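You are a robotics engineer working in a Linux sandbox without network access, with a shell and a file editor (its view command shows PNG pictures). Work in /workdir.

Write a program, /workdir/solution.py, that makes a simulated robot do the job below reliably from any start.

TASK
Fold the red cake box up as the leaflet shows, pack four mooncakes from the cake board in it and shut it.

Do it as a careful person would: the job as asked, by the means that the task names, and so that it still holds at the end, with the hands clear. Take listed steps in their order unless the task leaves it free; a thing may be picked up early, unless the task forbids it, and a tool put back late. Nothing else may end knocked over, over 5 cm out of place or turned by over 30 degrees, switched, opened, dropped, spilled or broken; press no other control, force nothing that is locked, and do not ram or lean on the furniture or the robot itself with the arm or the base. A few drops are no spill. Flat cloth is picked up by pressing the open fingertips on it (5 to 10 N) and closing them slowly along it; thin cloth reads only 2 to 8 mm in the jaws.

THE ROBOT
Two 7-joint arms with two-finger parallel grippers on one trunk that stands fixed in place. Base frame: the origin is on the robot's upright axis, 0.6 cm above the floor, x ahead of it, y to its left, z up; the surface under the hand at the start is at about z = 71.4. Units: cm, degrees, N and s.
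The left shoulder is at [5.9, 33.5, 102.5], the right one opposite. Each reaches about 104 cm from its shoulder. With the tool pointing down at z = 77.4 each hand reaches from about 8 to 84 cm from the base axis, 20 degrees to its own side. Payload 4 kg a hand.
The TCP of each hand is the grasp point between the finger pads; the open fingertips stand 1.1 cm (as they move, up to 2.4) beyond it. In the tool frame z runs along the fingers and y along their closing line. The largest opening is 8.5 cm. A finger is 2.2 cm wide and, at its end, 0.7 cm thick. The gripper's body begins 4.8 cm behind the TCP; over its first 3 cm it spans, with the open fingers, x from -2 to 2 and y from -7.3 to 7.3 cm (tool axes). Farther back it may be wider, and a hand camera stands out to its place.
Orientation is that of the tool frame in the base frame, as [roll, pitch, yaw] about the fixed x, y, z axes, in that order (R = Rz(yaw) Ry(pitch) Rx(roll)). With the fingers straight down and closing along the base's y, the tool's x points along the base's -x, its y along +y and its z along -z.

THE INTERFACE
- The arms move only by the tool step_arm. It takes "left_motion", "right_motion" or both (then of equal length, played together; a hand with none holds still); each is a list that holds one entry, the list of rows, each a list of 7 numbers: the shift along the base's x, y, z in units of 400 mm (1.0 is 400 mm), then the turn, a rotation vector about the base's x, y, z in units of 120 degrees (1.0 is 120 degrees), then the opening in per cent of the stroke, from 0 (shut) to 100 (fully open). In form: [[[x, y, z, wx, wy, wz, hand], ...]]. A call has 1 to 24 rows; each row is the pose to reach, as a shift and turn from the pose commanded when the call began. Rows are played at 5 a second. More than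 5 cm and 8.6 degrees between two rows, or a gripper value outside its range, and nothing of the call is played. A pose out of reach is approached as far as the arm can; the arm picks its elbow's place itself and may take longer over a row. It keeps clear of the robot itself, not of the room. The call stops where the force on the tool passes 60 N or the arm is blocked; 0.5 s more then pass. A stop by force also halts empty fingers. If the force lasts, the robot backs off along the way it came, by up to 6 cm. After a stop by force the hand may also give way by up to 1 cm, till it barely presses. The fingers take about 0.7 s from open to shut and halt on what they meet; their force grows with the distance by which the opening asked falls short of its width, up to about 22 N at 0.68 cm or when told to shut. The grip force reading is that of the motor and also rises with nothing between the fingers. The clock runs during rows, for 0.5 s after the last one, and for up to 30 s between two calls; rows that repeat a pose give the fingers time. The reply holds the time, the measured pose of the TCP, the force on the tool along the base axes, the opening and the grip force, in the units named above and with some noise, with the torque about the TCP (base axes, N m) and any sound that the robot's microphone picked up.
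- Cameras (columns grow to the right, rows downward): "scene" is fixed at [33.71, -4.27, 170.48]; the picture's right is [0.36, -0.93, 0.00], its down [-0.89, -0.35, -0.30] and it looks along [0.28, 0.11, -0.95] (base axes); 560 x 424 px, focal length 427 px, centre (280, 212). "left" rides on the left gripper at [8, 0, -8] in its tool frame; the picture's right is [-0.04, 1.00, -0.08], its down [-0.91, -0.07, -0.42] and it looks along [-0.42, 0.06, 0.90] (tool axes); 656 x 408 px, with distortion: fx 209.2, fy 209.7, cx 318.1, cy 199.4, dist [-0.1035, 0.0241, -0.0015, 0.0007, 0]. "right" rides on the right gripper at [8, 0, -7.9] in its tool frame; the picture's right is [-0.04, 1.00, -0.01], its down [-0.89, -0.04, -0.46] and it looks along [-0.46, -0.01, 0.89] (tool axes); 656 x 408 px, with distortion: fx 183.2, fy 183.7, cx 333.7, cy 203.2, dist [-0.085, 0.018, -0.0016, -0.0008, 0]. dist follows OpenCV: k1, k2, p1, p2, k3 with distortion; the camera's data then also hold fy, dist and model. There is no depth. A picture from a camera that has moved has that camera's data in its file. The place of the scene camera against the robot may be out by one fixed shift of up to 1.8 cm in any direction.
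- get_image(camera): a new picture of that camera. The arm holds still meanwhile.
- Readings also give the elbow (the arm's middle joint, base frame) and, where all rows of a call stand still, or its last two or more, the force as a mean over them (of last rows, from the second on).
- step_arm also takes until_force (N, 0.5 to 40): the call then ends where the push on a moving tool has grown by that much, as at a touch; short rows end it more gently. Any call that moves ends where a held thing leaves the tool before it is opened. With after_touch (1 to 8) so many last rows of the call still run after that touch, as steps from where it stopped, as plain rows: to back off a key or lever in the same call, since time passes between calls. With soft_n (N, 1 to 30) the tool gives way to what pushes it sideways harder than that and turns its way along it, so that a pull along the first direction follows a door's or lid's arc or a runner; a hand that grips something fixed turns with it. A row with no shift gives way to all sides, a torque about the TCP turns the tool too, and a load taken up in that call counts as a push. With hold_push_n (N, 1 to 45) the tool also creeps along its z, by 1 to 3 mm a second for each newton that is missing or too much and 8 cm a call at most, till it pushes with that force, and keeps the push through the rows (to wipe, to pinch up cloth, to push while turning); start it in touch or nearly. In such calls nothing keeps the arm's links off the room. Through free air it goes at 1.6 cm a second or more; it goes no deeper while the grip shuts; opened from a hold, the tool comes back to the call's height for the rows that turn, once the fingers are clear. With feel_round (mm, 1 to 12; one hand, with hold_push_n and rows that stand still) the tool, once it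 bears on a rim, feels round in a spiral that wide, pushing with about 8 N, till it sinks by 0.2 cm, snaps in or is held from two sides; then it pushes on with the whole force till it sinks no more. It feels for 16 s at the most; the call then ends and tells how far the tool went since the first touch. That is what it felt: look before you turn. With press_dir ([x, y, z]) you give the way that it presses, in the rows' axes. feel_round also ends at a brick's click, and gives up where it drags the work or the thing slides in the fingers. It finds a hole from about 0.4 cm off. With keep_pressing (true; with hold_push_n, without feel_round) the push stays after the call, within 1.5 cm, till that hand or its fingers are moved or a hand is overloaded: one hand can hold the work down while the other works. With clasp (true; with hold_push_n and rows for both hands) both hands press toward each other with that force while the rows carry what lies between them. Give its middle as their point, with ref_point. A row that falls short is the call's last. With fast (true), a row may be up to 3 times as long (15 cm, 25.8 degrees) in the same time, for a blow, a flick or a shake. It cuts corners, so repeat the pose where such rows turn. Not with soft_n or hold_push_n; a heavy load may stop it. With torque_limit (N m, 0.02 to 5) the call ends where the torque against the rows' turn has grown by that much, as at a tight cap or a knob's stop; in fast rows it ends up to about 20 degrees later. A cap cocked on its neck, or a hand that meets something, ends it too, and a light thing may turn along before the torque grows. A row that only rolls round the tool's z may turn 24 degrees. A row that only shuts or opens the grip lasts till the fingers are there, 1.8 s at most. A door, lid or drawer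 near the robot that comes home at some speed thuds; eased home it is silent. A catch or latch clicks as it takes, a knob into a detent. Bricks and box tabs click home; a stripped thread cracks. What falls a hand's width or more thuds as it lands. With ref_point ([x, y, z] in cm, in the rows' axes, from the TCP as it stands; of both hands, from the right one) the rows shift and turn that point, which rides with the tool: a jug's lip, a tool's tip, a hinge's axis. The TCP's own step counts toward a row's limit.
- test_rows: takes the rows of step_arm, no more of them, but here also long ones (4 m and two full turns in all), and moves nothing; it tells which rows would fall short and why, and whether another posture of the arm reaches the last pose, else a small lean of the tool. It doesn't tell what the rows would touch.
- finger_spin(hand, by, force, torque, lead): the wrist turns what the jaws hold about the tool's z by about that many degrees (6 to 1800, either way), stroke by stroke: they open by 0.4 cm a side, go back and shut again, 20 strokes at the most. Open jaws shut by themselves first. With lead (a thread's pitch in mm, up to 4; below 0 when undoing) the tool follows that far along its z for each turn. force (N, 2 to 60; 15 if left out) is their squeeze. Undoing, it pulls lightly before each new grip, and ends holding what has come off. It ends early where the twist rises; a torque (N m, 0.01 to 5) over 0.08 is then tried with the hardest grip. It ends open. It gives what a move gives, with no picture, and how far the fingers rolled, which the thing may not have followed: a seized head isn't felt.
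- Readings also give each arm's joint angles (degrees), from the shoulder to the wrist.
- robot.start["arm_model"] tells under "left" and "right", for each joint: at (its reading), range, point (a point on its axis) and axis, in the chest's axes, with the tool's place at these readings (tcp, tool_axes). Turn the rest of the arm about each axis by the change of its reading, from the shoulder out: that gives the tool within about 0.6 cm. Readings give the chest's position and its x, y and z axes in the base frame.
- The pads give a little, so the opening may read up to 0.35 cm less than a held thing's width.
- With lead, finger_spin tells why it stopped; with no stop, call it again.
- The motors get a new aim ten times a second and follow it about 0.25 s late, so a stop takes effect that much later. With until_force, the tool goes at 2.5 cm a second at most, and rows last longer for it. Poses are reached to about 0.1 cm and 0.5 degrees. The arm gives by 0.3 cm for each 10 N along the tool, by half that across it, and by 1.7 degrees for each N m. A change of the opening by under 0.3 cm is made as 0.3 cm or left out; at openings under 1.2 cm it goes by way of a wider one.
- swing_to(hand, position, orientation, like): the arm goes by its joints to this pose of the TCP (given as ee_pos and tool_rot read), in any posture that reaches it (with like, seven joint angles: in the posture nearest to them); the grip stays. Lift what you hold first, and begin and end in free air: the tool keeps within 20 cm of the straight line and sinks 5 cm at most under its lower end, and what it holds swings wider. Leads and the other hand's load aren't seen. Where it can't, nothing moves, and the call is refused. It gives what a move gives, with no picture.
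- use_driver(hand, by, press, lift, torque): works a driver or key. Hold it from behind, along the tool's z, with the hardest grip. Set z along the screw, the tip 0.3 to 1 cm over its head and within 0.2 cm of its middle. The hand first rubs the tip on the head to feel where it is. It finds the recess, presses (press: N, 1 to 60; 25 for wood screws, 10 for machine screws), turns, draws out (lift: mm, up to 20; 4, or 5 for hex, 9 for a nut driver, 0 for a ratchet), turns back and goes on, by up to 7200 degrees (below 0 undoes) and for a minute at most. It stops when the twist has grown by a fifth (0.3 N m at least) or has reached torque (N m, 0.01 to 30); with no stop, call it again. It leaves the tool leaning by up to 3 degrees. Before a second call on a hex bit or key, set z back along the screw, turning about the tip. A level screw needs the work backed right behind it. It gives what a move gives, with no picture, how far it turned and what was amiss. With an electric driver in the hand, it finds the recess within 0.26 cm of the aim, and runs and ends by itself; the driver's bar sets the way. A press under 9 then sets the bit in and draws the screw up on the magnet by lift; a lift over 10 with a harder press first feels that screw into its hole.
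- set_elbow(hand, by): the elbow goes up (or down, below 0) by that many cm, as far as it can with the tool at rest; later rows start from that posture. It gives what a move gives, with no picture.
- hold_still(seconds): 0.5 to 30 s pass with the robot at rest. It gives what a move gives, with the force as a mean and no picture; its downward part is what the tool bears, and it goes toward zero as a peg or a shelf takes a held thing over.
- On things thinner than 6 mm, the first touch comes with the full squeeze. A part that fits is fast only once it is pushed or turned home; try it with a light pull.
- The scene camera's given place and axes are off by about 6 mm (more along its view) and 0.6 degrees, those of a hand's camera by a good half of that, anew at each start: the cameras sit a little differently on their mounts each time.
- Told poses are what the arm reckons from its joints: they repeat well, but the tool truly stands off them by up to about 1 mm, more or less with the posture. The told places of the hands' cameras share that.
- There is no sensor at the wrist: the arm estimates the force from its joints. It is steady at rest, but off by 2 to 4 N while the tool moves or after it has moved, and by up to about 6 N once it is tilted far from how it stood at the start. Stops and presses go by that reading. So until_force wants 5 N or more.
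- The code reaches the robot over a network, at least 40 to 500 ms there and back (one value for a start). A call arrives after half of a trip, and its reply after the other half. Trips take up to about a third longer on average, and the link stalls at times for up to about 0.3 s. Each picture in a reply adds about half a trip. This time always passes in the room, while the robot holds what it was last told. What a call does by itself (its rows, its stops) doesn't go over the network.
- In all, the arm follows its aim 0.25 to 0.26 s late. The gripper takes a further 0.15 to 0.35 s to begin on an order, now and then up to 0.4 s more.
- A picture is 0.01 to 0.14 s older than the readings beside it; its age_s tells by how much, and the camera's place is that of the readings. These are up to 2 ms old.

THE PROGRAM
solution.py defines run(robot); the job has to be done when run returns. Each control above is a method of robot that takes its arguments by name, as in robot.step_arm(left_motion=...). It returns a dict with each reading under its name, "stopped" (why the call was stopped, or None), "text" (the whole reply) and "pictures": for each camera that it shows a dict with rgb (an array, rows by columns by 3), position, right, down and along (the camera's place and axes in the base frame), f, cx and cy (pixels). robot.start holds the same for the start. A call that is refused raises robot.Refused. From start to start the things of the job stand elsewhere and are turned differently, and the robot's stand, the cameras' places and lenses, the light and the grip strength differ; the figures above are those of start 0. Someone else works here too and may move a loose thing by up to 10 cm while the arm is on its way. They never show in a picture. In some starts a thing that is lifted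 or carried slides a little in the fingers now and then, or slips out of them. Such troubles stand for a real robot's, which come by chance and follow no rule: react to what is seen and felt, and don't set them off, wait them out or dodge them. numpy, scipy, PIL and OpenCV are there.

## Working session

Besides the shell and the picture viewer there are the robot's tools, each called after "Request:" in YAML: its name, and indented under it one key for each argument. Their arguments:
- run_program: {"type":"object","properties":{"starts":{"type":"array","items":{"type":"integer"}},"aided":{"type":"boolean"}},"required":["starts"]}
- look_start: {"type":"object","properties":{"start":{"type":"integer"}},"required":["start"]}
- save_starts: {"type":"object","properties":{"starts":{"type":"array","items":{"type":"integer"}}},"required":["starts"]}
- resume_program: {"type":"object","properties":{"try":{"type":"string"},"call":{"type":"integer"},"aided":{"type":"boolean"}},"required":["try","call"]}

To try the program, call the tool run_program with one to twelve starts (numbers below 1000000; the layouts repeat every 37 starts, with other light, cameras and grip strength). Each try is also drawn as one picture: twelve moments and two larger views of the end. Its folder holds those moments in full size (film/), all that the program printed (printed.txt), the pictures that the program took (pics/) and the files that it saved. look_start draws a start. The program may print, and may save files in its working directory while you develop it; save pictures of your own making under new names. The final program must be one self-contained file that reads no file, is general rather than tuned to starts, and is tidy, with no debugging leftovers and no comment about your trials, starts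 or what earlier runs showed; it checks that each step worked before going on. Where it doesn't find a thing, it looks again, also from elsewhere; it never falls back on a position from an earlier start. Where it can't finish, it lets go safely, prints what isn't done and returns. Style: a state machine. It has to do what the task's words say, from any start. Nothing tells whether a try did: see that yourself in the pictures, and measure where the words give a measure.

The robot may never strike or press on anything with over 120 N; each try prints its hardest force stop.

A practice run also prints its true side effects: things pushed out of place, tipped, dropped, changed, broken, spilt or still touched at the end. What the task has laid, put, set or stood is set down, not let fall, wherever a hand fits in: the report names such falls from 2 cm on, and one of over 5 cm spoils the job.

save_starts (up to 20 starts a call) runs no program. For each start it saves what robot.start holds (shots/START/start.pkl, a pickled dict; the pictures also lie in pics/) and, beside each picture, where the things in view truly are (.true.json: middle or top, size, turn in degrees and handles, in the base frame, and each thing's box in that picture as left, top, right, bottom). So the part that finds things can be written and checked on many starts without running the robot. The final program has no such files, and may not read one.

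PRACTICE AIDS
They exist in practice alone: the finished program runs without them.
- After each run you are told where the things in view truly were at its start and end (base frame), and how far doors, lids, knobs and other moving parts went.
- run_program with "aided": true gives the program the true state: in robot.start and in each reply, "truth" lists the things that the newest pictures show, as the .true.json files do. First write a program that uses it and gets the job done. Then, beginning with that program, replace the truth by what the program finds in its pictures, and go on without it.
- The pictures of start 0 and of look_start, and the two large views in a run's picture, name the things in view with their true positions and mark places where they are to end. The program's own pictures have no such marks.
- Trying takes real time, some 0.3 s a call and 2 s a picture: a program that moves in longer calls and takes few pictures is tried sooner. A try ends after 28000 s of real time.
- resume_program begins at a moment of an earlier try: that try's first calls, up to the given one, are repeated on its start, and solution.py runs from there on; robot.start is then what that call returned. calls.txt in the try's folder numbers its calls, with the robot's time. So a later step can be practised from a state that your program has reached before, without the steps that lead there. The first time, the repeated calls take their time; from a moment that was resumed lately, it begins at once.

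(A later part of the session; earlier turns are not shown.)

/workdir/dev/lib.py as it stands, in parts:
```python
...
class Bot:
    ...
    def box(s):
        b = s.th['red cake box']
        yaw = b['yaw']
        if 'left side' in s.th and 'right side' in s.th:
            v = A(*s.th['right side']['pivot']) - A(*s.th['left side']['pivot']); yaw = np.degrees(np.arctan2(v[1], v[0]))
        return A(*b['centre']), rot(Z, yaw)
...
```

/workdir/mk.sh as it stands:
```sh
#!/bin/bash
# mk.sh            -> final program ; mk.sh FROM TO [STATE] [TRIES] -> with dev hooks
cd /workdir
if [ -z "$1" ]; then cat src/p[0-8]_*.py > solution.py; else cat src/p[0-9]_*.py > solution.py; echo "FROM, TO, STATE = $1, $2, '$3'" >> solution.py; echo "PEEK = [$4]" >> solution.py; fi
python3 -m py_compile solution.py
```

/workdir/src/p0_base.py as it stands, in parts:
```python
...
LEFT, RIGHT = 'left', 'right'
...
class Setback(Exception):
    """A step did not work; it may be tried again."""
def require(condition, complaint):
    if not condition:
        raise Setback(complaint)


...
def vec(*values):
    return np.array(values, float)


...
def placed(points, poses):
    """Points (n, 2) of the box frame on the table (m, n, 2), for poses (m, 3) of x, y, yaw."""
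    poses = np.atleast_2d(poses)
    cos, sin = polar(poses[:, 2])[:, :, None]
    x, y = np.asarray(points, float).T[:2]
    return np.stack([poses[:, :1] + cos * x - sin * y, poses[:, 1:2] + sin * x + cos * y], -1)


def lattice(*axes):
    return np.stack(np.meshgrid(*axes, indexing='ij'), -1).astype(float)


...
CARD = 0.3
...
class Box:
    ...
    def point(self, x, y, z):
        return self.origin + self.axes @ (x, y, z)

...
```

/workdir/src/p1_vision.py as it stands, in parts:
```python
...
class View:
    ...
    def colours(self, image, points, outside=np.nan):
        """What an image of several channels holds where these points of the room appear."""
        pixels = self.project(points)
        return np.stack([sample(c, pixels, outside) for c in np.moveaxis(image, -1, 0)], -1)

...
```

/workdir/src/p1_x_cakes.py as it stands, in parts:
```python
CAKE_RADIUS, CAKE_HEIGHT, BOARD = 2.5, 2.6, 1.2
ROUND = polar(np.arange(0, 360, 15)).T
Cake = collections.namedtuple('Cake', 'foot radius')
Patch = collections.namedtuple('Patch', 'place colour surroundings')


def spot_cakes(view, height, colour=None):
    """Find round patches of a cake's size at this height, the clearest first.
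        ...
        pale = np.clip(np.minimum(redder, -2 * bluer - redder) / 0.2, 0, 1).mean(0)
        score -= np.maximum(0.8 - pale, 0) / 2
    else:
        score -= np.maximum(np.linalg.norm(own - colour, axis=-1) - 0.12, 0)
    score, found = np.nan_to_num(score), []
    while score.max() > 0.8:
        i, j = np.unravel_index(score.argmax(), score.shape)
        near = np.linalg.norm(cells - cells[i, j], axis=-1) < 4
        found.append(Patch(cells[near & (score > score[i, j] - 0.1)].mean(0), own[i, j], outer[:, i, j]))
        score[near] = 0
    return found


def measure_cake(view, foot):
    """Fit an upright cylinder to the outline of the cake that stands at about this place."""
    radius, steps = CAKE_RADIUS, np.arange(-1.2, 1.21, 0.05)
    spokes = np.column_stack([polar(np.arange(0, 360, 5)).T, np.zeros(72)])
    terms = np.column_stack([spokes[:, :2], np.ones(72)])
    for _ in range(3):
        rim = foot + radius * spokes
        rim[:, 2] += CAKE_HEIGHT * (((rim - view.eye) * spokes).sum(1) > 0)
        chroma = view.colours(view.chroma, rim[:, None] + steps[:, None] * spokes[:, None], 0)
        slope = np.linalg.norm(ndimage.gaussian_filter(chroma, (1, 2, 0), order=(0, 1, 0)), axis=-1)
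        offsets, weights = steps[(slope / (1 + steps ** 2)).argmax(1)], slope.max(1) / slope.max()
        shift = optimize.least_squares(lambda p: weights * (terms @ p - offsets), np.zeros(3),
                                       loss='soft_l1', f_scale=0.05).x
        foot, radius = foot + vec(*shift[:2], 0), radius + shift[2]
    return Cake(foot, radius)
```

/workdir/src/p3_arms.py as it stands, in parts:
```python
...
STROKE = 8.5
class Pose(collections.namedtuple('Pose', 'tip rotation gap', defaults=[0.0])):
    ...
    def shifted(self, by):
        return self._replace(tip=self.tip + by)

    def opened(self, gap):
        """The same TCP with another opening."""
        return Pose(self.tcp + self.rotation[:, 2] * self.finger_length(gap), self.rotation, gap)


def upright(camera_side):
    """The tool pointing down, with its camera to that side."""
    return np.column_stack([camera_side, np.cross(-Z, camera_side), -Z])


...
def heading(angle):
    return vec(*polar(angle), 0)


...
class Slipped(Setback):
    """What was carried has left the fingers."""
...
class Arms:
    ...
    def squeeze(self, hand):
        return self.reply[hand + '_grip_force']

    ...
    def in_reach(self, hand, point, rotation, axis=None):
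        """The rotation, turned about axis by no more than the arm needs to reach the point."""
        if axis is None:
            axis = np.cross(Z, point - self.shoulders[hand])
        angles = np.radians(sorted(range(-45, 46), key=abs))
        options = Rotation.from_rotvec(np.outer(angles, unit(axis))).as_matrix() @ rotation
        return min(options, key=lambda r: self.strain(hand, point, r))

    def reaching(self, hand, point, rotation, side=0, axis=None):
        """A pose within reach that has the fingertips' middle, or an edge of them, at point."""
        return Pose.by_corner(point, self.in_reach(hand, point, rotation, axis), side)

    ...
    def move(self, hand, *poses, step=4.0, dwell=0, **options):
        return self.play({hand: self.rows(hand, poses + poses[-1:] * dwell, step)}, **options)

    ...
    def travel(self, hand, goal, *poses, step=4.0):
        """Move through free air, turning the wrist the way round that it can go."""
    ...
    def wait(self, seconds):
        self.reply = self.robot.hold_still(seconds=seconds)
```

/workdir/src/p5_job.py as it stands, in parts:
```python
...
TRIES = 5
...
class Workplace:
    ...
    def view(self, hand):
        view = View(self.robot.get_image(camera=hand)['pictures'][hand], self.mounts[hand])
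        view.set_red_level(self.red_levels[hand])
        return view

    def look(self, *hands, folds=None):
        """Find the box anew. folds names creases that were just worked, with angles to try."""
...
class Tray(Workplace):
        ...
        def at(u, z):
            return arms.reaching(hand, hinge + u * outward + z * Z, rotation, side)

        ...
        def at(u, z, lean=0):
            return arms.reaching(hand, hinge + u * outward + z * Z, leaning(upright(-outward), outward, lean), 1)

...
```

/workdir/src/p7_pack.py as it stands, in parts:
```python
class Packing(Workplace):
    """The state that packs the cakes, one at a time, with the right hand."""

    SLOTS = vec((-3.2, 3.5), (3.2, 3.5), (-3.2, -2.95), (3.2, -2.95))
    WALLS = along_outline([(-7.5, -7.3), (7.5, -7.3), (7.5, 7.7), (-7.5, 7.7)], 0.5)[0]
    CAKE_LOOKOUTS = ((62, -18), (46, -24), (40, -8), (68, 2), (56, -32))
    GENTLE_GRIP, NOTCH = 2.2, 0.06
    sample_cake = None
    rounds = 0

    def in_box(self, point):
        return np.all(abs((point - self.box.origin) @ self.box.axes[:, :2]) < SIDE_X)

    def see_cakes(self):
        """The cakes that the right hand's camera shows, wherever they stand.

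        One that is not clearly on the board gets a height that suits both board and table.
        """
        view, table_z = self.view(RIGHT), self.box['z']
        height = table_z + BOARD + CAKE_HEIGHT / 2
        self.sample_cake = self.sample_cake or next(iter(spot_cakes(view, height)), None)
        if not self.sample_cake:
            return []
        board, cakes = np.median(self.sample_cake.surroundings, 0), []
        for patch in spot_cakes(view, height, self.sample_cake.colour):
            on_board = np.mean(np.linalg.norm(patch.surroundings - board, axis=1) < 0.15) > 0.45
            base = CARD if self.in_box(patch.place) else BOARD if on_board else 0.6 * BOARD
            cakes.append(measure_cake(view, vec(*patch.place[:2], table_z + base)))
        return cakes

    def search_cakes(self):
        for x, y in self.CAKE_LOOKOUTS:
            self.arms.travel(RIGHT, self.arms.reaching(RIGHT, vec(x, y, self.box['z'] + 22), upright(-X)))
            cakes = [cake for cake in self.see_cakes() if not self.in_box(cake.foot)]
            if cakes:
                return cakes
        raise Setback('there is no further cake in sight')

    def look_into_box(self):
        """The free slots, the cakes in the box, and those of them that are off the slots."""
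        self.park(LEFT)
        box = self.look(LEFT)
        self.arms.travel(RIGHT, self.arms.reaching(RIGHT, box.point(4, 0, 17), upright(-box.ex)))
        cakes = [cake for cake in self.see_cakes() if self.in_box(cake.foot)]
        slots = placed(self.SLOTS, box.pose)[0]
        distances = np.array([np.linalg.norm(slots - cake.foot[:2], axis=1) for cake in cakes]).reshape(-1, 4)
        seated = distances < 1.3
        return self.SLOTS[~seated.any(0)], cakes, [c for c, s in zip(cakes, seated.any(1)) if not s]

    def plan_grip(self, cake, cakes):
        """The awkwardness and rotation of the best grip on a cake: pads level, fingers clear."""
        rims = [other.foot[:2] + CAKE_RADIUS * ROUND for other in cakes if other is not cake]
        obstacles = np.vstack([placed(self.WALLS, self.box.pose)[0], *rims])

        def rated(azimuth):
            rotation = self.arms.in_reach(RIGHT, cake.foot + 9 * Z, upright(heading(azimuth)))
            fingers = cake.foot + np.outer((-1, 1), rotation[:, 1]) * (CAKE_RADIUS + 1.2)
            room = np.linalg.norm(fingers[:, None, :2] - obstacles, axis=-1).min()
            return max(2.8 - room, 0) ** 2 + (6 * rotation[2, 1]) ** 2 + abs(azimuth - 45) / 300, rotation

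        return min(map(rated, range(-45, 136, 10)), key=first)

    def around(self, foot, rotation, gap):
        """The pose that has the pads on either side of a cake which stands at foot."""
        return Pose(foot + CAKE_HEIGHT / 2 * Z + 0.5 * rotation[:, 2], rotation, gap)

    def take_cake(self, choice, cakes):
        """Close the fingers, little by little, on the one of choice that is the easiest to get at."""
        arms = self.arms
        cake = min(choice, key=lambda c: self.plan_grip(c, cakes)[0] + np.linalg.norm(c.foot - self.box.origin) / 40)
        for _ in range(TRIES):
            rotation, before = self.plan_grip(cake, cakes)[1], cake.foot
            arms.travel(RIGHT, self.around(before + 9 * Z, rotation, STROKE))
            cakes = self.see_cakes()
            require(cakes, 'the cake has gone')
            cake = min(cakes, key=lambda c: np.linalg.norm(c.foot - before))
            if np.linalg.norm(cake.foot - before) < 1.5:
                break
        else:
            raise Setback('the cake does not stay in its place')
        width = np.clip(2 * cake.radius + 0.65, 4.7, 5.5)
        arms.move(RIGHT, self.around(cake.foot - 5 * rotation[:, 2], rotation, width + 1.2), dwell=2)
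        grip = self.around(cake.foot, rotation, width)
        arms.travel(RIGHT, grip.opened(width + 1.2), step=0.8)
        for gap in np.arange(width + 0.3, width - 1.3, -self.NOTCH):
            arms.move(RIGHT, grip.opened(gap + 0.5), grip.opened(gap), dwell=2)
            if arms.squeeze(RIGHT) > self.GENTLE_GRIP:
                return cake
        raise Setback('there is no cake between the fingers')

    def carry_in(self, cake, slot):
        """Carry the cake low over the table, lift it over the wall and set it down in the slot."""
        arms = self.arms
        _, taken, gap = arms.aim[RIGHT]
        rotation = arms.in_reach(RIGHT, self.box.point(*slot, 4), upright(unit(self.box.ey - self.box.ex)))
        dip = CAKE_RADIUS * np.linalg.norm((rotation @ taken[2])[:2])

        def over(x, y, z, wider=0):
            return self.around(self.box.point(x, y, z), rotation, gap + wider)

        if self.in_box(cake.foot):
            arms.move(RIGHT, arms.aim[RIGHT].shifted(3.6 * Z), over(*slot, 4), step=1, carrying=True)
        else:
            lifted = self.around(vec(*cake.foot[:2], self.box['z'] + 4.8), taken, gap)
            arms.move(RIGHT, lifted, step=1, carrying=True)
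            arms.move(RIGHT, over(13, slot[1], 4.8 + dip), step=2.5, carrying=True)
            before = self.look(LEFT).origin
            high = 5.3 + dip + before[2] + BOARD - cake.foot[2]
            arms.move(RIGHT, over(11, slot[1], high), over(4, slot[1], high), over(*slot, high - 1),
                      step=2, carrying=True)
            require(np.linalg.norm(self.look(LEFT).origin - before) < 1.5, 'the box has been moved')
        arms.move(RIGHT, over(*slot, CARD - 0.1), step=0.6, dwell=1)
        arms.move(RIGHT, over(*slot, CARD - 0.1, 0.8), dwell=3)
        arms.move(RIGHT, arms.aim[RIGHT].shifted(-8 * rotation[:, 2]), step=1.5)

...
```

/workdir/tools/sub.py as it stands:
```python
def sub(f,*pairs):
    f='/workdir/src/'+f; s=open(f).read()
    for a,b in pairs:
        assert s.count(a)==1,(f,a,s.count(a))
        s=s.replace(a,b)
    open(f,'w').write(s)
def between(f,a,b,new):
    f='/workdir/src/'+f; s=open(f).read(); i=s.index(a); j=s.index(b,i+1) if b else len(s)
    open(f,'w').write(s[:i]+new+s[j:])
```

Request:
run_program:
  starts: [43,58,5,55,52]
  aided: true

```text
start 43: the simulator could not run this start; take another

start 58: the simulator could not run this start; take another

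start 5: the simulator could not run this start; take another

start 55: the simulator could not run this start; take another

start 52: the program ran to its end; ended at 528 s after 354 calls; force stops 0; side effects: none; picture: runs/081_start52/film.png
truly, at the start (base frame, cm): red cake box middle [53.7, 18.7, 72.9], turned -61.0 degrees; mooncake middle [58.8, -10.7, 75.1], turned 23.0 degrees; red cake box inside top [53.8, 18.7, 73.0], turned -61.0 degrees; mooncake middle [54.5, -16.5, 75.1], turned -153.0 degrees; mooncake middle [60.1, -19.4, 75.1], turned 116.0 degrees; mooncake middle [67.5, -9.9, 75.1], turned -42.0 degrees; red cake box front wall middle [44.7, 13.6, 72.9], turned to -0.0 degrees (shut 90.0, open 0.0); red cake box left side middle [48.9, 27.2, 72.9], turned to 0.0 degrees (shut 90.0, open 0.0); cake board middle [61.0, -14.1, 73.3], turned -120.0 degrees; red cake box wall top middle [42.5, 12.4, 72.9], turned to 0.0 degrees (shut 90.0, open 0.0); red cake box right side middle [58.5, 10.1, 72.9], turned to 0.0 degrees (shut 90.0, open 0.0); red cake box left front ear middle [39.7, 22.1, 72.9], turned to -0.0 degrees (shut 90.0, open 0.0); red cake box back wall middle [62.7, 23.7, 72.9], turned to -0.0 degrees (shut 90.0, open 0.0); red cake box inner wall middle [40.4, 11.2, 72.9], turned to 0.0 degrees (shut 90.0, open 0.0); red cake box right front ear middle [49.3, 5.0, 72.9], turned to -0.0 degrees (shut 90.0, open 0.0); red cake box left back ear middle [57.9, 32.2, 72.9], turned to 0.0 degrees (shut 90.0, open 0.0)
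truly, at the end (base frame, cm): red cake box middle [53.7, 18.7, 72.9], turned -61.0 degrees; mooncake middle [58.8, -10.7, 75.1], turned 23.0 degrees; red cake box inside top [53.8, 18.7, 73.0], turned -61.0 degrees; mooncake middle [54.4, -16.5, 75.1], turned -154.0 degrees; mooncake middle [60.1, -19.4, 75.1], turned 116.0 degrees; mooncake middle [67.6, -9.9, 75.1], turned -41.0 degrees; cake board middle [61.0, -14.1, 73.3], turned -120.0 degrees; red cake box right side middle [58.5, 10.1, 72.9], turned to 0.0 degrees (shut 90.0, open 0.0); red cake box right front ear middle [49.3, 5.0, 72.9], turned to -0.0 degrees (shut 90.0, open 0.0); red cake box right back ear middle [67.4, 15.1, 72.9], turned to 0.0 degrees (shut 90.0, open 0.0); red cake box left side middle [48.9, 27.2, 72.9], turned to 0.0 degrees (shut 90.0, open 0.0); red cake box right lid wing middle [75.8, 20.9, 72.9], turned to 0.0 degrees (shut 90.0, open 0.0); red cake box left back ear middle [57.9, 32.2, 72.9], turned to 0.0 degrees (shut 90.0, open 0.0); red cake box front wall middle [44.7, 13.6, 72.9], turned to -0.0 degrees (shut 90.0, open 0.0); red cake box wall top middle [42.5, 12.4, 72.9], turned to 0.0 degrees (shut 90.0, open 0.0); red cake box back wall middle [62.7, 23.7, 72.9], turned to -0.0 degrees (shut 90.0, open 0.0)
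truly, parts that move: red cake box front wall turns from 90 (shut) to 0 (open) degrees: -0 at the start, -0 to -0 on the way, -0 at the end; red cake box left side turns from 90 (shut) to 0 (open) degrees: 0 at the start, 0 to 0 on the way, 0 at the end; red cake box wall top turns from 90 (shut) to 0 (open) degrees: 0 at the start, 0 to 0 on the way, 0 at the end; red cake box right side turns from 90 (shut) to 0 (open) degrees: 0 at the start, 0 to 0 on the way, 0 at the end; red cake box left front ear turns from 90 (shut) to 0 (open) degrees: -0 at the start, -0 to -0 on the way, -0 at the end; red cake box back wall turns from 90 (shut) to 0 (open) degrees: -0 at the start, -0 to -0 on the way, -0 at the end; red cake box inner wall turns from 90 (shut) to 0 (open) degrees: 0 at the start, 0 to 0 on the way, 0 at the end; red cake box right front ear turns from 90 (shut) to 0 (open) degrees: -0 at the start, -0 to -0 on the way, -0 at the end
```

```bash
cd /workdir && for d in runs/081_*; do echo "## $d"; sed 's/ *$//' $d/printed.txt | awk '/^cake|^str/{printf "\n%s\n",$0;next}{printf "%s |",$0}' | cut -c1-520 | head -24; done
```

```text
## runs/081_start43

strength 60.9

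cake 0 [4.9, 4.9, 2.4] lean [ 0.  0. 45.] moved [0. 0. 0.]
   -6:-5/0.3,0.8 z 4.0 3.9 |   -9:-5/0.7,0.5 z 4.0 4.0 |   -3:-5/0.8,0.4 z 4.1 4.0 |   -6:-5/0.5,0.8 z 3.9 3.9 |   -12:-5/0.6,0.6 z 4.1 3.9 |   -12:-5/0.9,0.6 z 4.0 4.0 |
cake 1 [4.9, 4.9, 2.4] lean [ 0.  0. 45.] moved [0. 0. 0.]
   -15:-15/0.8,0.8 z 4.0 3.9 |   -12:-15/1.0,0.7 z 4.0 3.8 |   -15:-15/0.7,0.5 z 4.0 3.8 |   -18:-15/0.5,0.0 -21:-21/0.5,1.1 z 4.0 3.9 |   -21:-15/0.6,0.1 -24:-21/1.1,1.0 z 4.0 4.0 |   -12:-15/0.3,1.0 z 4.0 3.9 |
cake 2 [4.9, 4.9, 2.4] lean [ 0.  0. 45.] moved [0. 0. 0.]
   -9:-11/1.2,0.3 z 4.0 3.9 |   -9:-2/0.6,0.5 z 4.0 3.9 |   -6:-5/0.3,0.9 z 4.0 4.0 |   -9:-2/0.5,0.4 -15:-11/0.8,0.7 z 4.0 3.9 |   -9:-11/0.6,0.8 z 4.0 3.9 |   -9:-11/0.5,0.8 z 4.0 3.9 |
cake 3 [4.9, 4.9, 2.4] lean [ 0.  0. 45.] moved [0. 0. 0.]
   -12:-11/0.6,0.6 z 4.0 3.9 |   -12:-11/0.4,1.1 z 4.0 3.9 |   -6:-5/1.0,0.6 z 4.0 4.0 |   -12:-15/1.0,0.5 z 4.0 3.9 |   -12:-15/1.2,1.0 z 4.0 3.9 |   -12:-15/1.6,1.1 z 4.0 3.9 | |
## runs/081_start5

strength 34.6

cake 0 [4.8, 4.8, 2.5] lean [  6. -20.  15.] moved [0. 0. 0.]
   +3:+0/0.3,0.3 -3:+0/1.5,0.5 z 4.0 3.8 |   -0:+0/0.8,0.2 z 4.0 3.9 |   -6:-4/1.4,1.1 z 4.0 4.0 |   -3:-4/0.8,0.4 z 3.9 3.9 |   -6:+0/0.7,0.3 z 4.0 4.0 |   -3:+0/1.4,1.2 z 4.0 4.0 |
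cake 1 [4.8, 4.8, 2.5] lean [ 0.  0. 45.] moved [0. 0. 0.]
   -9:-8/0.7,0.9 z 4.0 3.9 |   -9:-8/0.8,1.1 z 4.1 4.0 |   -15:-12/1.4,1.6 z 3.9 4.0 |   -12:-8/0.6,1.0 z 4.0 4.0 |   -15:-12/1.0,1.5 z 4.0 3.8 |   -12:-8/1.7,0.6 z 4.1 3.9 |
cake 2 [4.8, 4.8, 2.5] lean [ 2. -6. 35.] moved [0. 0. 0.]
   -3:-4/0.8,0.3 z 4.0 4.0 |   -3:+0/0.4,0.1 -9:-8/1.5,2.3 z 4.0 3.9 |   -6:-4/1.0,1.1 z 4.0 4.0 |   -3:-4/1.0,0.4 z 3.9 3.9 |   -6:-4/0.4,0.5 -9:-4/0.5,0.1 -12:-8/1.7,1.7 z 4.0 3.9 |   -9:-8/1.2,1.9 z 4.0 4.0 |
cake 3 [4.8, 4.8, 2.5] lean [  2. -11.  15.] moved [0. 0. 0.]
   -3:+0/0.3,0.3 -9:-4/1.2,1.2 z 3.9 3.9 |   -3:+0/0.3,0.5 -6:+0/0.7,0.5 z 3.9 3.9 |   -0:+0/1.0,0.5 z 3.9 3.8 |   -0:+0/0.8,0.5 z 3.9 3.9 |   +3:+0/0.6,0.2 -9:-4/1.8,1.9 z 4.0 4.0 |   -3:+0/0.4,0.7 z 4.0 4.0 |
## runs/081_start52

strength 72.4

cake 0 [4.8, 4.8, 2.6] lean [ 0.  0. 45.] moved [0. 0. 0.]
   +3:+4/0.7,0.9 z 4.0 3.9 |   +9:+4/0.3,0.1 -0:+1/0.9,0.8 z 4.0 3.9 |   +6:+4/0.6,0.2 +3:+4/0.6,0.5 z 4.0 4.0 |   -3:+4/0.6,0.2 -6:+1/2.2,3.1 z 4.0 3.9 |   -0:+1/2.3,1.2 z 4.0 3.9 |   +3:+1/0.6,0.5 z 4.0 3.9 |
cake 1 [4.8, 4.8, 2.6] lean [0. 0. 5.] moved [0. 0. 0.]
   -0:+4/0.9,0.5 z 3.9 4.0 |   +9:+17/0.4,0.1 -3:+1/1.8,1.8 z 3.9 3.8 |   +3:+9/0.3,0.1 -3:+1/1.0,2.1 z 4.0 3.9 |   +6:+11/0.5,0.1 +3:+9/0.6,0.2 -0:+9/0.4,0.2 -3:+1/1.7,2.1 z 3.9 3.8 |   -3:+1/1.8,2.1 z 3.8 3.8 |   +6:+4/0.3,0.1 -0:+1/1.2,1.4 z 3.9 3.8 |
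cake 2 [4.8, 4.8, 2.6] lean [  0.   0. -15.] moved [0. 0. 0.]
   +12:+9/0.3,0.0 -0:+1/0.7,0.9 z 3.9 3.9 |   -0:+1/0.4,0.9 z 3.9 3.9 |   -0:+1/1.0,0.7 z 4.0 3.9 |   +6:+9/0.5,0.1 -6:-4/2.5,2.3 z 3.9 3.9 |   -3:+1/1.3,1.2 z 4.0 4.0 |   -3:+1/0.5,0.7 z 4.0 3.9 |
cake 3 [4.8, 4.8, 2.6] lean [ 0.  0. 45.] moved [0. 0. 0.]
   +3:+1/0.5,1.7 z 4.0 4.0 |   -6:-4/3.3,3.1 z 4.0 3.9 |   -0:+1/1.2,0.2 z 4.0 3.9 |   +6:+9/0.6,0.4 z 0.0 0.0 |   +6:+11/0.3,0.0 +3:+1/1.2,0.4 z 4.0 3.9 |   -6:-4/2.5,2.9 z 3.9 4.0 | |
## runs/081_start55

strength 15.5

cake 0 [4.9, 4.9, 2.6] lean [ 0.  0. 75.] moved [0. 0. 0.]
   -18:-14/0.6,0.8 z 4.0 3.9 |   -12:-14/0.6,0.2 -21:-14/0.3,0.5 -24:-23/0.7,1.3 z 4.1 4.0 |   -18:-18/0.4,0.9 z 4.0 3.9 |   -21:-18/0.6,0.8 z 4.0 3.9 |   -18:-14/0.7,1.1 z 3.9 3.7 |   -18:-14/0.7,0.8 z 3.9 3.6 |
cake 1 [4.9, 4.9, 2.6] lean [ 0.  0. 75.] moved [0. 0. 0.]
   -6:-6/0.4,0.7 z 3.2 0.0 |   -9:-10/0.7,0.2 -12:-6/0.3,1.2 z 0.0 0.0 |   -9:-6/0.6,0.5 z 3.0 2.6 |   +3:+2/0.3,0.1 -0:+2/0.3,0.6 -6:-2/0.6,0.1 -9:-6/0.5,0.4 -15:-10/1.2,0.5 z 4.0 3.9 |   -6:-6/0.4,0.9 z 0.0 0.0 |   +3:+2/0.5,0.0 -0:+2/0.5,0.6 z 0.0 0.0 |
cake 2 [4.9, 4.9, 2.6] lean [ 0.  0. 75.] moved [0. 0. 0.]
   -3:-6/0.3,0.8 z 0.0 0.0 |   -15:-14/1.2,0.5 z 4.1 4.0 |   -12:-10/0.7,0.6 z 4.0 4.0 |   -15:-10/0.5,0.3 -18:-10/0.9,1.2 z 4.0 4.0 |   -6:-2/0.3,0.1 -12:-10/1.1,0.8 z 4.0 3.9 |   -6:-2/1.1,0.1 z 0.0 0.0 |
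cake 3 [4.9, 4.9, 2.6] lean [ 0.  0. 75.] moved [0. 0. 0.]
   -15:-10/0.6,0.9 z 4.0 4.0 |   -15:-10/0.5,0.4 -30:-23/0.6,0.9 z 4.0 4.0 |
## runs/081_start58

strength 68.5

cake 0 [4.8, 4.8, 2.6] lean [ 0.  0. 45.] moved [2.1 2.2 0. ]
   -3:-3/0.7,0.5 z 4.0 3.9 |   +9:+5/0.4,0.1 -9:-9/0.5,0.4 -12:-9/0.8,0.5 z 4.0 3.7 |   -12:-13/1.2,0.7 z 4.0 3.9 |   -12:-9/0.3,0.9 z 4.0 3.9 |   -6:-9/0.9,0.6 z 4.0 3.9 |   -6:-3/0.6,0.0 -12:-9/0.7,0.8 z 4.0 3.8 |
cake 1 [4.8, 4.8, 2.6] lean [ 0.  0. 45.] moved [0. 0. 0.]
   -0:-3/0.3,0.0 -9:-9/0.9,0.2 z 4.0 3.8 |   -12:-13/0.9,1.5 z 3.9 3.8 |   -3:-3/0.3,0.1 -9:-13/0.5,0.6 z 3.8 3.7 |   +3:+8/0.3,0.1 -6:-9/0.4,0.8 z 3.9 3.6 |   -0:+5/0.5,0.0 -15:-13/0.5,0.7 z 3.9 0.0 |   -3:-3/0.6,0.9 z 0.0 0.0 |
cake 2 [4.8, 4.8, 2.6] lean [ 0.  0. 75.] moved [0. 0. 0.]
   -3:+1/0.3,0.3 -6:+1/0.5,0.1 -9:-9/1.2,0.9 z 4.0 4.0 |   -3:+1/0.8,0.5 z 3.7 -0.9 |   +9:+24/2.0,1.8 z 0.3 0.3 |   +21:+20/0.6,0.1 -12:-13/1.0,0.2 z 3.9 3.5 |   -12:-9/0.3,0.4 -15:-16/0.6,0.9 z 4.0 3.9 |   -6:-9/0.3,0.1 -15:-13/1.2,0.9 z 3.9 3.5 |
cake 3 [4.8, 4.8, 2.6] lean [ 0.  0. 75.] moved [0. 0. 0.]
   -6:-3/1.2,0.3 z 3.9 3.9 |   -0:+1/0.8,0.2 z 4.0 3.9 |   -6:+1/0.8,0.6 z 3.9 3.9 |   -3:-3/0.8,0.2 z 3.9 3.9 |   -0:+1/0.4,0.0 -6:-9/1.0,0.2 z 4.0 4.0 |
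```

```bash
cd /workdir && cat /tmp/feat.py; echo -----; cat /tmp/f3.py; echo -----; sed -n 1,75p src/p1_vision.py; cat tools/sub.py; grep -n "def let_go" -A28 src/p5_job.py
```

```text
import sys; sys.argv=['x']; exec(open('/workdir/tools/ov.py').read().split("if __name__")[0])
import time
from multiprocessing import Pool
D=pickle.load(open('/workdir/dev/cakeviews.pkl','rb'))
def cands(view,height):
    span = np.arange(-36, 36, 0.4)
    cells = lattice(span, span, [0])[:, :, 0] + view.aimed_at(height)
    chroma = view.colours(view.chroma, cells)
    def ring(radius):
        return np.array([np.roll(chroma, step, (0, 1)) for step in np.round(ROUND * radius / 0.4).astype(int)])
    def unlike(a, b):
        return np.clip(np.linalg.norm(a - b, axis=-1) / 0.2 - 0.5, 0, 1)
    inner, outer = ring(1.6), ring(3.7)
    own = np.median(inner, 0)
    score = unlike(outer, own).mean(0) - unlike(inner, own).mean(0) / 3
    score -= ndimage.uniform_filter(1 - abs(sample(view.score, view.project(cells), order=0)), 18) / 2
    score, found = np.nan_to_num(score), []
    while score.max() > 0.6:
        i, j = np.unravel_index(score.argmax(), score.shape)
        near = np.linalg.norm(cells - cells[i, j], axis=-1) < 4
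        found.append((score[i,j],Patch(cells[near & (score > score[i, j] - 0.1)].mean(0), own[i, j], outer[:, i, j])))
        score[near] = 0
    return found
def f(k):
    l=D[k]; v=views(l)[0]; z=l['fit']['z']; h=z+BOARD+CAKE_HEIGHT/2; out=[]
    C=np.array([q['centre'] for q in l['cakes']]); Cp=v.eye+(C-v.eye)*((h-v.eye[2])/(C[:,2]-v.eye[2]))[:,None]
    for s,p in cands(v,h):
        d=np.linalg.norm(Cp-p.place,axis=1)
        span=np.arange(-4,4.01,.125); g=lattice(span,span,[1.3])[:,:,0]+p.place
        out.append(dict(k=k,s=s,p=tuple(p),d=d.min(),i=d.argmin(),crop=v.colours(v.rgb,g,0),eye=v.eye))
    return out
if __name__=='__main__':
    t=time.time()
    with Pool(2) as P: R=sum(P.map(f,range(len(D))),[])
    pickle.dump(R,open('/workdir/dev/cands.pkl','wb')); print(len(R),time.time()-t)
-----
__name__='x'; exec(open('/tmp/f2.py').read())
span=np.arange(-4,4.01,.125); rr=np.hypot(*np.meshgrid(span,span))
def tex(r):
    L=np.log(r['crop'].sum(-1)+18); b=ndimage.gaussian_filter(L,1)-ndimage.gaussian_filter(L,2.5)
    return np.median(abs(b[rr<1.5]))*100
for r in R:
    r['t']=tex(r); own,outer=r['p'][1:]
    redder, bluer = np.moveaxis(own - outer, -1, 0)
    pale = np.clip(np.minimum(redder, -2 * bluer - redder) / 0.2, 0, 1).mean(0)
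    r['sp']=r['s']-max(.8-pale,0)/2; r['dist']=np.linalg.norm(r['eye']-r['p'][0])
B=[0,.3,.5,.7,.9,1.1,1.4,2,3,20]; print(B)
for n,L in (('true near',[r for r in T if r['sc']>.8 and r['dist']<30]),('true mid',[r for r in T if r['sc']>.8 and 30<=r['dist']<38]),('true far',[r for r in T if r['sc']>.8 and r['dist']>=38]),('false col',[r for r in F if r['sc']>.68 and r['d']>4]),('false pale',[r for r in F if r['sp']>.72 and r['d']>4])):
    print(n,np.histogram([r['t'] for r in L],B)[0])
print([round(r['t'],2) for r in F if r['sc']>.8 and r['d']>4])
def tile(r):
    im=cv2.resize(np.clip(r['crop'][:,:,::-1]*1.2,0,255).astype(np.uint8),(96,96)); cv2.putText(im,'%s %.2f %.1f'%(D[r['k']]['run'][9:],r['sp'],r['t']),(1,10),0,.38,(255,255,0)); return im
def uniq(L):
    seen={};o=[]
    for r in L:
        k=(D[r['k']]['run'],)+tuple(np.round(r['p'][0][:2]/6))
        if k not in seen: seen[k]=1;o.append(r)
    return o
a=uniq(sorted([r for r in F if r['d']>4],key=lambda r:-r['sp']))[:32]; b=uniq(sorted([r for r in T if r['sc']>.8],key=lambda r:r['t']))[:32]
mont([tile(r) for r in a+b],16,1)
-----
# ------------------------------------------------------------------------------------ vision

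class View:
    """A hand camera's picture. mount is the camera's shift and turn against its told place."""

    def __init__(self, picture, mount):
        self.rgb = np.asarray(picture['rgb'], np.float32)
        self.told = vec(*picture['position']), vec(*(picture[k] for k in ('right', 'down', 'along')))
        self.focal = vec(picture['f'], picture['fy'])
        self.centre = vec(picture['cx'], picture['cy'])
        self.dist = k1, k2, _, _, k3 = vec(*picture['dist'])
        r2 = np.arange(0, 18, 0.1)  # the lens model folds back on itself far outside the picture
        self.widest = r2[np.minimum.accumulate(np.polyval([7 * k3, 5 * k2, 3 * k1, 1], r2)) > 0.3].max()
        self.set_mount(mount)
        red, green, blue = np.log(cv2.GaussianBlur(self.rgb, (0, 0), 0.7) + 6).transpose(2, 0, 1)
        self.chroma = np.stack([red - green, blue - green], -1)
        self.redness = self.chroma @ np.float32([1, 0.25])
        self.dark = np.maximum(red, green) < np.percentile(red, 80) - 0.85
        self.set_red_level(0.65)

    def set_mount(self, mount):
        position, axes = self.told
        self.eye = position + mount[:3] @ axes
        self.axes = Rotation.from_rotvec(np.radians(mount[3:])).as_matrix() @ axes

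    def set_red_level(self, level):
        """Score each pixel: 1 for the box's red, 0 for a gripper's black, -1 for all else."""
        self.red_level = level
        self.score = np.where(self.redness > level, 1, np.where(self.dark, 0, -1)).astype(np.float32)

    def project(self, points):
        local = (points - self.eye) @ self.axes.T
        x, y = np.moveaxis(local[..., :2] / np.maximum(local[..., 2:], 0.5), -1, 0).clip(-3, 3)
        k1, k2, p1, p2, k3 = self.dist
        r2 = np.minimum(x * x + y * y, self.widest)
        gain = 1 + r2 * (k1 + r2 * (k2 + r2 * k3))
        bent = [x * gain + 2 * p1 * x * y + p2 * (r2 + 2 * x * x),
                y * gain + 2 * p2 * x * y + p1 * (r2 + 2 * y * y)]
        return np.stack(bent, -1) * self.focal + self.centre

    def aimed_at(self, height):
        """Where the camera's axis comes down to this height."""
        return self.eye + self.axes[2] * (height - self.eye[2]) / self.axes[2, 2]

    def colours(self, image, points, outside=np.nan):
        """What an image of several channels holds where these points of the room appear."""
        pixels = self.project(points)
        return np.stack([sample(c, pixels, outside) for c in np.moveaxis(image, -1, 0)], -1)

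    def silhouette(self, box):
        mask = np.zeros(self.score.shape, np.uint8)
        for rim in box.rims(self.eye)[0]:
            cv2.fillPoly(mask, [np.round(self.project(rim) * 8).astype(np.int32)], 1, shift=3)
        return mask.astype(np.float32)

    def outline(self, box):
        """The model's rim points that lie on its silhouette: index, pixel and outward normal."""
        points, directions = map(np.vstack, box.rims(self.eye))
        pixels = self.project(points)
        normals = unit(self.project(points + 0.05 * directions) - pixels + 1e-9)[:, ::-1] * (1, -1)
        steps = vec(-8, -2.5, 2.5, 8)[:, None, None]
        covered = sample(self.silhouette(box), pixels + steps * normals, np.nan)
        step = covered[:2].mean(0) - covered[2:].mean(0)
        index = np.flatnonzero(abs(step) > 0.8)
        return index, pixels[index], normals[index] * np.sign(step[index, None])

    def match_edges(self, box, span):
        """Pair the model's outline with the nearest red edges, up to span pixels away.

        Gives index, edge pixel and normal of each pair, and how many points lie in plain sight.
        """
        index, pixels, normals = self.outline(box)
        steps = np.arange(-span - 3, span + 4.0)
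        lines = pixels[:, None] + steps[:, None] * normals[:, None]
        over = sample(self.redness, lines, np.nan) - self.red_level
def sub(f,*pairs):
    f='/workdir/src/'+f; s=open(f).read()
    for a,b in pairs:
        assert s.count(a)==1,(f,a,s.count(a))
        s=s.replace(a,b)
    open(f,'w').write(s)
def between(f,a,b,new):
    f='/workdir/src/'+f; s=open(f).read(); i=s.index(a); j=s.index(b,i+1) if b else len(s)
    open(f,'w').write(s[:i]+new+s[j:])
119:    def let_go(self):
120-        """Draw both hands back along their fingers; the one that pins the box goes last."""
121-        for hand in sorted(OTHER, key=lambda h: self.arms.give(h)[2]):
122-            for _ in range(2):
123-                try:
124-                    self.draw_back(hand)
125-                    break
126-                except OutOfReach:
127-                    self.arms.raise_elbow(hand)
128-                except Setback as trouble:
129-                    print(f'The {hand} hand could not draw back all the way: {trouble}')
130-
131-    def draw_back(self, hand):
132-        arms = self.arms
133-        if arms.opening(hand) > 0.1:
134-            arms.grip(hand, np.clip(arms.opening(hand) + 0.8, 3, STROKE))
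135-        pose = arms.measured(hand).shifted(0.5 * Z)
136-        back = pose.tip - 8 * pose.rotation[:, 2]
137-        clear = [arms.reaching(hand, point, pose.rotation)._replace(gap=pose.gap)
138-                 for point in (back, vec(*back[:2], max(back[2], TABLE_GUESS + 17)))]
139-        if pose.tip[2] < TABLE_GUESS + 24:
140-            arms.move(hand, pose, *clear, step=1)
141-
142-    def slide_box(self, *needs):
143-        """Slide the box with the left hand to where the coming work can best be done."""
144-        arms = self.arms
145-        for _ in range(TRIES):
146-            goal = self.table.best_pose(needs, arms.shoulders)
147-            now, best = self.table.awkwardness([self.box.pose, goal], needs[0], arms.shoulders)
```

```bash
cd /workdir && cat > /tmp/e1.py <<'EOF'
exec(open('/workdir/tools/sub.py').read())
sub('p1_x_cakes.py',
("""Cake = collections.namedtuple('Cake', 'foot radius')
Patch = collections.namedtuple('Patch', 'place colour surroundings')
""", """Cake = collections.namedtuple('Cake', 'foot radius doubts')
Patch = collections.namedtuple('Patch', 'place colour surroundings patterned')


def relief(view, point):
    \"\"\"How strongly light and shade alternate on a level face around this point.\"\"\"
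    span = np.arange(-2.5, 2.51, 0.125)
    cells = lattice(span, span, [0])[:, :, 0]
    light = np.log(view.colours(view.rgb, cells + point, 0).sum(-1) + 18)
    detail = ndimage.gaussian_filter(light, 1) - ndimage.gaussian_filter(light, 2.5)
    return np.median(abs(detail[np.linalg.norm(cells, axis=-1) < 1.5]))
"""),
("""        found.append(Patch(cells[near & (score > score[i, j] - 0.1)].mean(0), own[i, j], outer[:, i, j]))
        score[near] = 0
    return found
""", """        place = cells[near & (score > score[i, j] - 0.1)].mean(0)
        found.append(Patch(place, own[i, j], outer[:, i, j], relief(view, place + CAKE_HEIGHT / 2 * Z) > 0.009))
        score[near] = 0
    return found


def typical_cake(view, height):
    \"\"\"A patch to tell cakes by: the clearest that bears a pattern and has two of its like near it.\"\"\"
    patches = [patch for patch in spot_cakes(view, height) if patch.patterned]

    def alike(a, b):
        return np.linalg.norm(a.colour - b.colour) < 0.15 and np.linalg.norm(a.place - b.place) < 18

    return next((a for a in patches if sum(alike(a, b) for b in patches) >= 3), None)
"""),
("""    \"\"\"Fit an upright cylinder to the outline of the cake that stands at about this place.\"\"\"""",
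 """    \"\"\"The foot and radius of an upright cylinder, fitted to the cake that stands at about this place.\"\"\""""),
("    return Cake(foot, radius)\n", "    return foot, radius\n"))

between('p7_pack.py', '    GENTLE_GRIP, NOTCH', '    def in_box', '''    NOTCH = 0.04
    light_grip = 0.65   # N; the jaws bite hard when they are told to close much further
    sample_cake = None
    rounds = 0

''')
between('p7_pack.py', '        view, table_z = self.view(RIGHT)', '    def look_into_box', '''        view, table_z = self.view(RIGHT), self.box['z']
        height = table_z + BOARD + CAKE_HEIGHT / 2
        self.sample_cake = self.sample_cake or typical_cake(view, height)
        if not self.sample_cake:
            return []
        board, cakes = np.median(self.sample_cake.surroundings, 0), []
        for patch in spot_cakes(view, height, self.sample_cake.colour):
            on_board = np.mean(np.linalg.norm(patch.surroundings - board, axis=1) < 0.15) > 0.45
            base = CARD if self.in_box(patch.place) else BOARD if on_board else 0.6 * BOARD
            doubts = (not on_board) + 2 * (not patch.patterned)
            cakes.append(Cake(*measure_cake(view, vec(*patch.place[:2], table_z + base)), doubts))
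        return cakes

    def search_cakes(self):
        """Cakes outside the box. Those that show no pattern count only when there are no others."""
        sightings = []
        for x, y in self.CAKE_LOOKOUTS:
            self.arms.travel(RIGHT, self.arms.reaching(RIGHT, vec(x, y, self.box['z'] + 22), upright(-X)))
            cakes = [cake for cake in self.see_cakes() if not self.in_box(cake.foot)]
            if any(cake.doubts < 2 for cake in cakes):
                return cakes
            sightings += cakes
        require(sightings, 'there is no further cake in sight')
        return [max(sightings, key=lambda a: sum(np.linalg.norm(a.foot - b.foot) < 1.2 for b in sightings))]

''')
between('p7_pack.py', '    def plan_grip', '    def around', '''    def finger_room(self, cake, cakes, rotation):
        """How far the fingers, on either side of a cake, are from the other cakes and the walls."""
        rims = [other.foot[:2] + CAKE_RADIUS * ROUND for other in cakes if other is not cake]
        obstacles = np.vstack([placed(self.WALLS, self.box.pose)[0], *rims])
        fingers = cake.foot + np.outer((-1, 1), rotation[:, 1]) * (CAKE_RADIUS + 1.2)
        return np.linalg.norm(fingers[:, None, :2] - obstacles, axis=-1).min()

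    def plan_grip(self, cake, cakes):
        """The awkwardness and rotation of the best grip on a cake: pads level, fingers clear."""
        def rated(azimuth):
            rotation = self.arms.in_reach(RIGHT, cake.foot + 9 * Z, upright(heading(azimuth)))
            room = self.finger_room(cake, cakes, rotation)
            return max(2.8 - room, 0) ** 2 + (6 * rotation[2, 1]) ** 2 + abs(azimuth - 45) / 300, rotation

        return min(map(rated, range(-45, 136, 10)), key=first)

''')
between('p7_pack.py', '    def take_cake', '    def carry_in', '''    def come_over(self, cake, cakes):
        """Bring the open fingers to just over a cake, looking on the way whether all is as it was."""
        for _ in range(TRIES):
            rotation = self.plan_grip(cake, cakes)[1]
            room = min(self.finger_room(cake, cakes, rotation), 2)
            for above, gap in (9 * Z, STROKE), (3.5 * rotation[:, 2] / rotation[2, 2], 6.5):
                before = cake.foot
                self.arms.travel(RIGHT, self.around(before + above, rotation, gap))
                cakes = self.see_cakes()
                require(cakes, 'the cake has gone')
                cake = min(cakes, key=lambda c: np.linalg.norm(c.foot - before))
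                if np.linalg.norm(cake.foot - before) > 1.5 or self.finger_room(cake, cakes, rotation) < room - 0.6:
                    break
            else:
                return cake, rotation
        raise Setback('the cake does not stay in its place')

    def squeezes(self, count):
        """Readings of the right hand's grip force, each taken at rest."""
        for _ in range(count):
            self.arms.wait(0.5)
            yield self.arms.squeeze(RIGHT)

    def take_cake(self, choice, cakes):
        """Close the fingers, little by little, on the one of choice that is the easiest to get at."""
        def awkwardness(cake):
            return 5 * (cake.doubts > 1) + self.plan_grip(cake, cakes)[0] + np.linalg.norm(cake.foot - origin) / 40

        arms, origin = self.arms, self.box.origin
        cake, rotation = self.come_over(min(choice, key=awkwardness), cakes)
        width = np.clip(2 * cake.radius + 0.65, 4.7, 5.5)
        grip = self.around(cake.foot, rotation, width)
        wide = grip.opened(width + 1.2)
        arms.travel(RIGHT, wide.shifted(-3.5 * rotation[:, 2]), wide, step=0.8)
        for gap in np.arange(width + 0.3, width - 1.3, -self.NOTCH):
            arms.move(RIGHT, grip.opened(gap + 0.5), grip.opened(gap), dwell=2)
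            if any(force > 0.25 for force in self.squeezes(2)) and np.mean([*self.squeezes(5)]) > self.light_grip:
                return cake
        raise Setback('there is no cake between the fingers')

    def carry(self, *poses, **options):
        self.arms.move(RIGHT, *poses, carrying=True, **options)
        if not any(force > 0.3 for force in self.squeezes(8)):
            raise Slipped('the cake is not between the fingers')

''')
between('p7_pack.py', '        if self.in_box(cake.foot):\n            arms.move(RIGHT, arms.aim', '            require(np.linalg.norm(self.look', '''        try:
            self.carry(arms.aim[RIGHT].shifted(2.4 * Z), step=0.8, dwell=5)
        except Slipped:
            self.light_grip += 0.15
            raise
        if self.in_box(cake.foot):
            self.carry(arms.aim[RIGHT].shifted(1.2 * Z), over(*slot, 4), step=1)
        else:
            lifted = self.around(vec(*cake.foot[:2], self.box['z'] + 4.8), taken, gap)
            self.carry(lifted, over(13, slot[1], 4.8 + dip), step=2)
            before = self.look(LEFT).origin
            high = 5.3 + dip + before[2] + BOARD - cake.foot[2]
            self.carry(over(11, slot[1], high), over(4, slot[1], high), over(*slot, high - 1), step=2)
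''')
EOF
python3 /tmp/e1.py && ./mk.sh 0 20 && sed -n '/def carry_in/,/def put_back/p' src/p7_pack.py; cat tools/ov.py | head -30; grep -n "^WALL\|^SIDE_X\|CARD" src/p0_base.py | head
```

```text
    def carry_in(self, cake, slot):
        """Carry the cake low over the table, lift it over the wall and set it down in the slot."""
        arms = self.arms
        _, taken, gap = arms.aim[RIGHT]
        rotation = arms.in_reach(RIGHT, self.box.point(*slot, 4), upright(unit(self.box.ey - self.box.ex)))
        dip = CAKE_RADIUS * np.linalg.norm((rotation @ taken[2])[:2])

        def over(x, y, z, wider=0):
            return self.around(self.box.point(x, y, z), rotation, gap + wider)

        try:
            self.carry(arms.aim[RIGHT].shifted(2.4 * Z), step=0.8, dwell=5)
        except Slipped:
            self.light_grip += 0.15
            raise
        if self.in_box(cake.foot):
            self.carry(arms.aim[RIGHT].shifted(1.2 * Z), over(*slot, 4), step=1)
        else:
            lifted = self.around(vec(*cake.foot[:2], self.box['z'] + 4.8), taken, gap)
            self.carry(lifted, over(13, slot[1], 4.8 + dip), step=2)
            before = self.look(LEFT).origin
            high = 5.3 + dip + before[2] + BOARD - cake.foot[2]
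            self.carry(over(11, slot[1], high), over(4, slot[1], high), over(*slot, high - 1), step=2)
            require(np.linalg.norm(self.look(LEFT).origin - before) < 1.5, 'the box has been moved')
        arms.move(RIGHT, over(*slot, CARD - 0.1), step=0.6, dwell=1)
        arms.move(RIGHT, over(*slot, CARD - 0.1, 0.8), dwell=3)
        arms.move(RIGHT, arms.aim[RIGHT].shifted(-8 * rotation[:, 2]), step=1.5)

    def put_back(self, grip):
# ov.py RUN n [n...] : overlay of the fitted model for the looks at these calls
import sys,pickle,glob,json; sys.path.insert(0,'/workdir/tools')
from cam import loadpic
exec(''.join(open(f).read() for f in sorted(glob.glob('/workdir/src/p[0-8]_*.py'))))
np.set_printoptions(precision=2,suppress=True,linewidth=200)
def looks(run):
    L=pickle.load(open(f'/workdir/runs/{run}/looks.pkl','rb')); F={}
    for f in sorted(glob.glob(f'/workdir/runs/{run}/pics/*.png')):
        F.setdefault(tuple(np.round(json.load(open(f[:-3]+'json'))['position'],2)),[]).append(f)
    for l in L:
        l['files']=[]
        for h,n,p in l['pics']:
            k=min(F,key=lambda k:np.abs(np.array(k)-p).sum()); l['files'].append((h,F[k].pop(0) if len(F[k])>1 else F[k][0]))
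    return L
def views(l):
    vs=[]
    for h,f in l['files']:
        v=View(loadpic(f),l['mounts'][h]); v.set_red_level(l['levels'][h]); vs.append(v)
    return vs
def overlay(v,box):
    im=np.clip(v.rgb[:,:,::-1]*1.25,0,255).astype(np.uint8).copy()
    e=(v.score>0)^ndimage.binary_erosion(v.score>0); im[e]=(255,255,0); im[v.score==0]=im[v.score==0]//2+(60,0,0)
    for p in v.outline(box)[1]: cv2.circle(im,tuple(np.round(p).astype(int)),1,(0,255,0),-1)
    return im
def mont(ims,cols=3,sc=.75):
    while len(ims)%cols: ims.append(ims[0]*0)
    cv2.imwrite('/workdir/v/a.png',cv2.resize(np.vstack([np.hstack(ims[i:i+cols]) for i in range(0,len(ims),cols)]),None,fx=sc,fy=sc,interpolation=cv2.INTER_AREA))
if __name__=='__main__':
    ims=[]
    for a in sys.argv[1:]:
85:CARD = 0.3
86:WALL = 4.3
87:SIDE_X, END_Y, EAR_Y, WING_X = 7.65, 8.15, 7.83, 7.22
152:        frames = {None: (self.axes, self.point(0, 0, CARD / 2))}
167:            points.append(flat @ rotation.T[:2] + shift + normal * CARD / 2)
```

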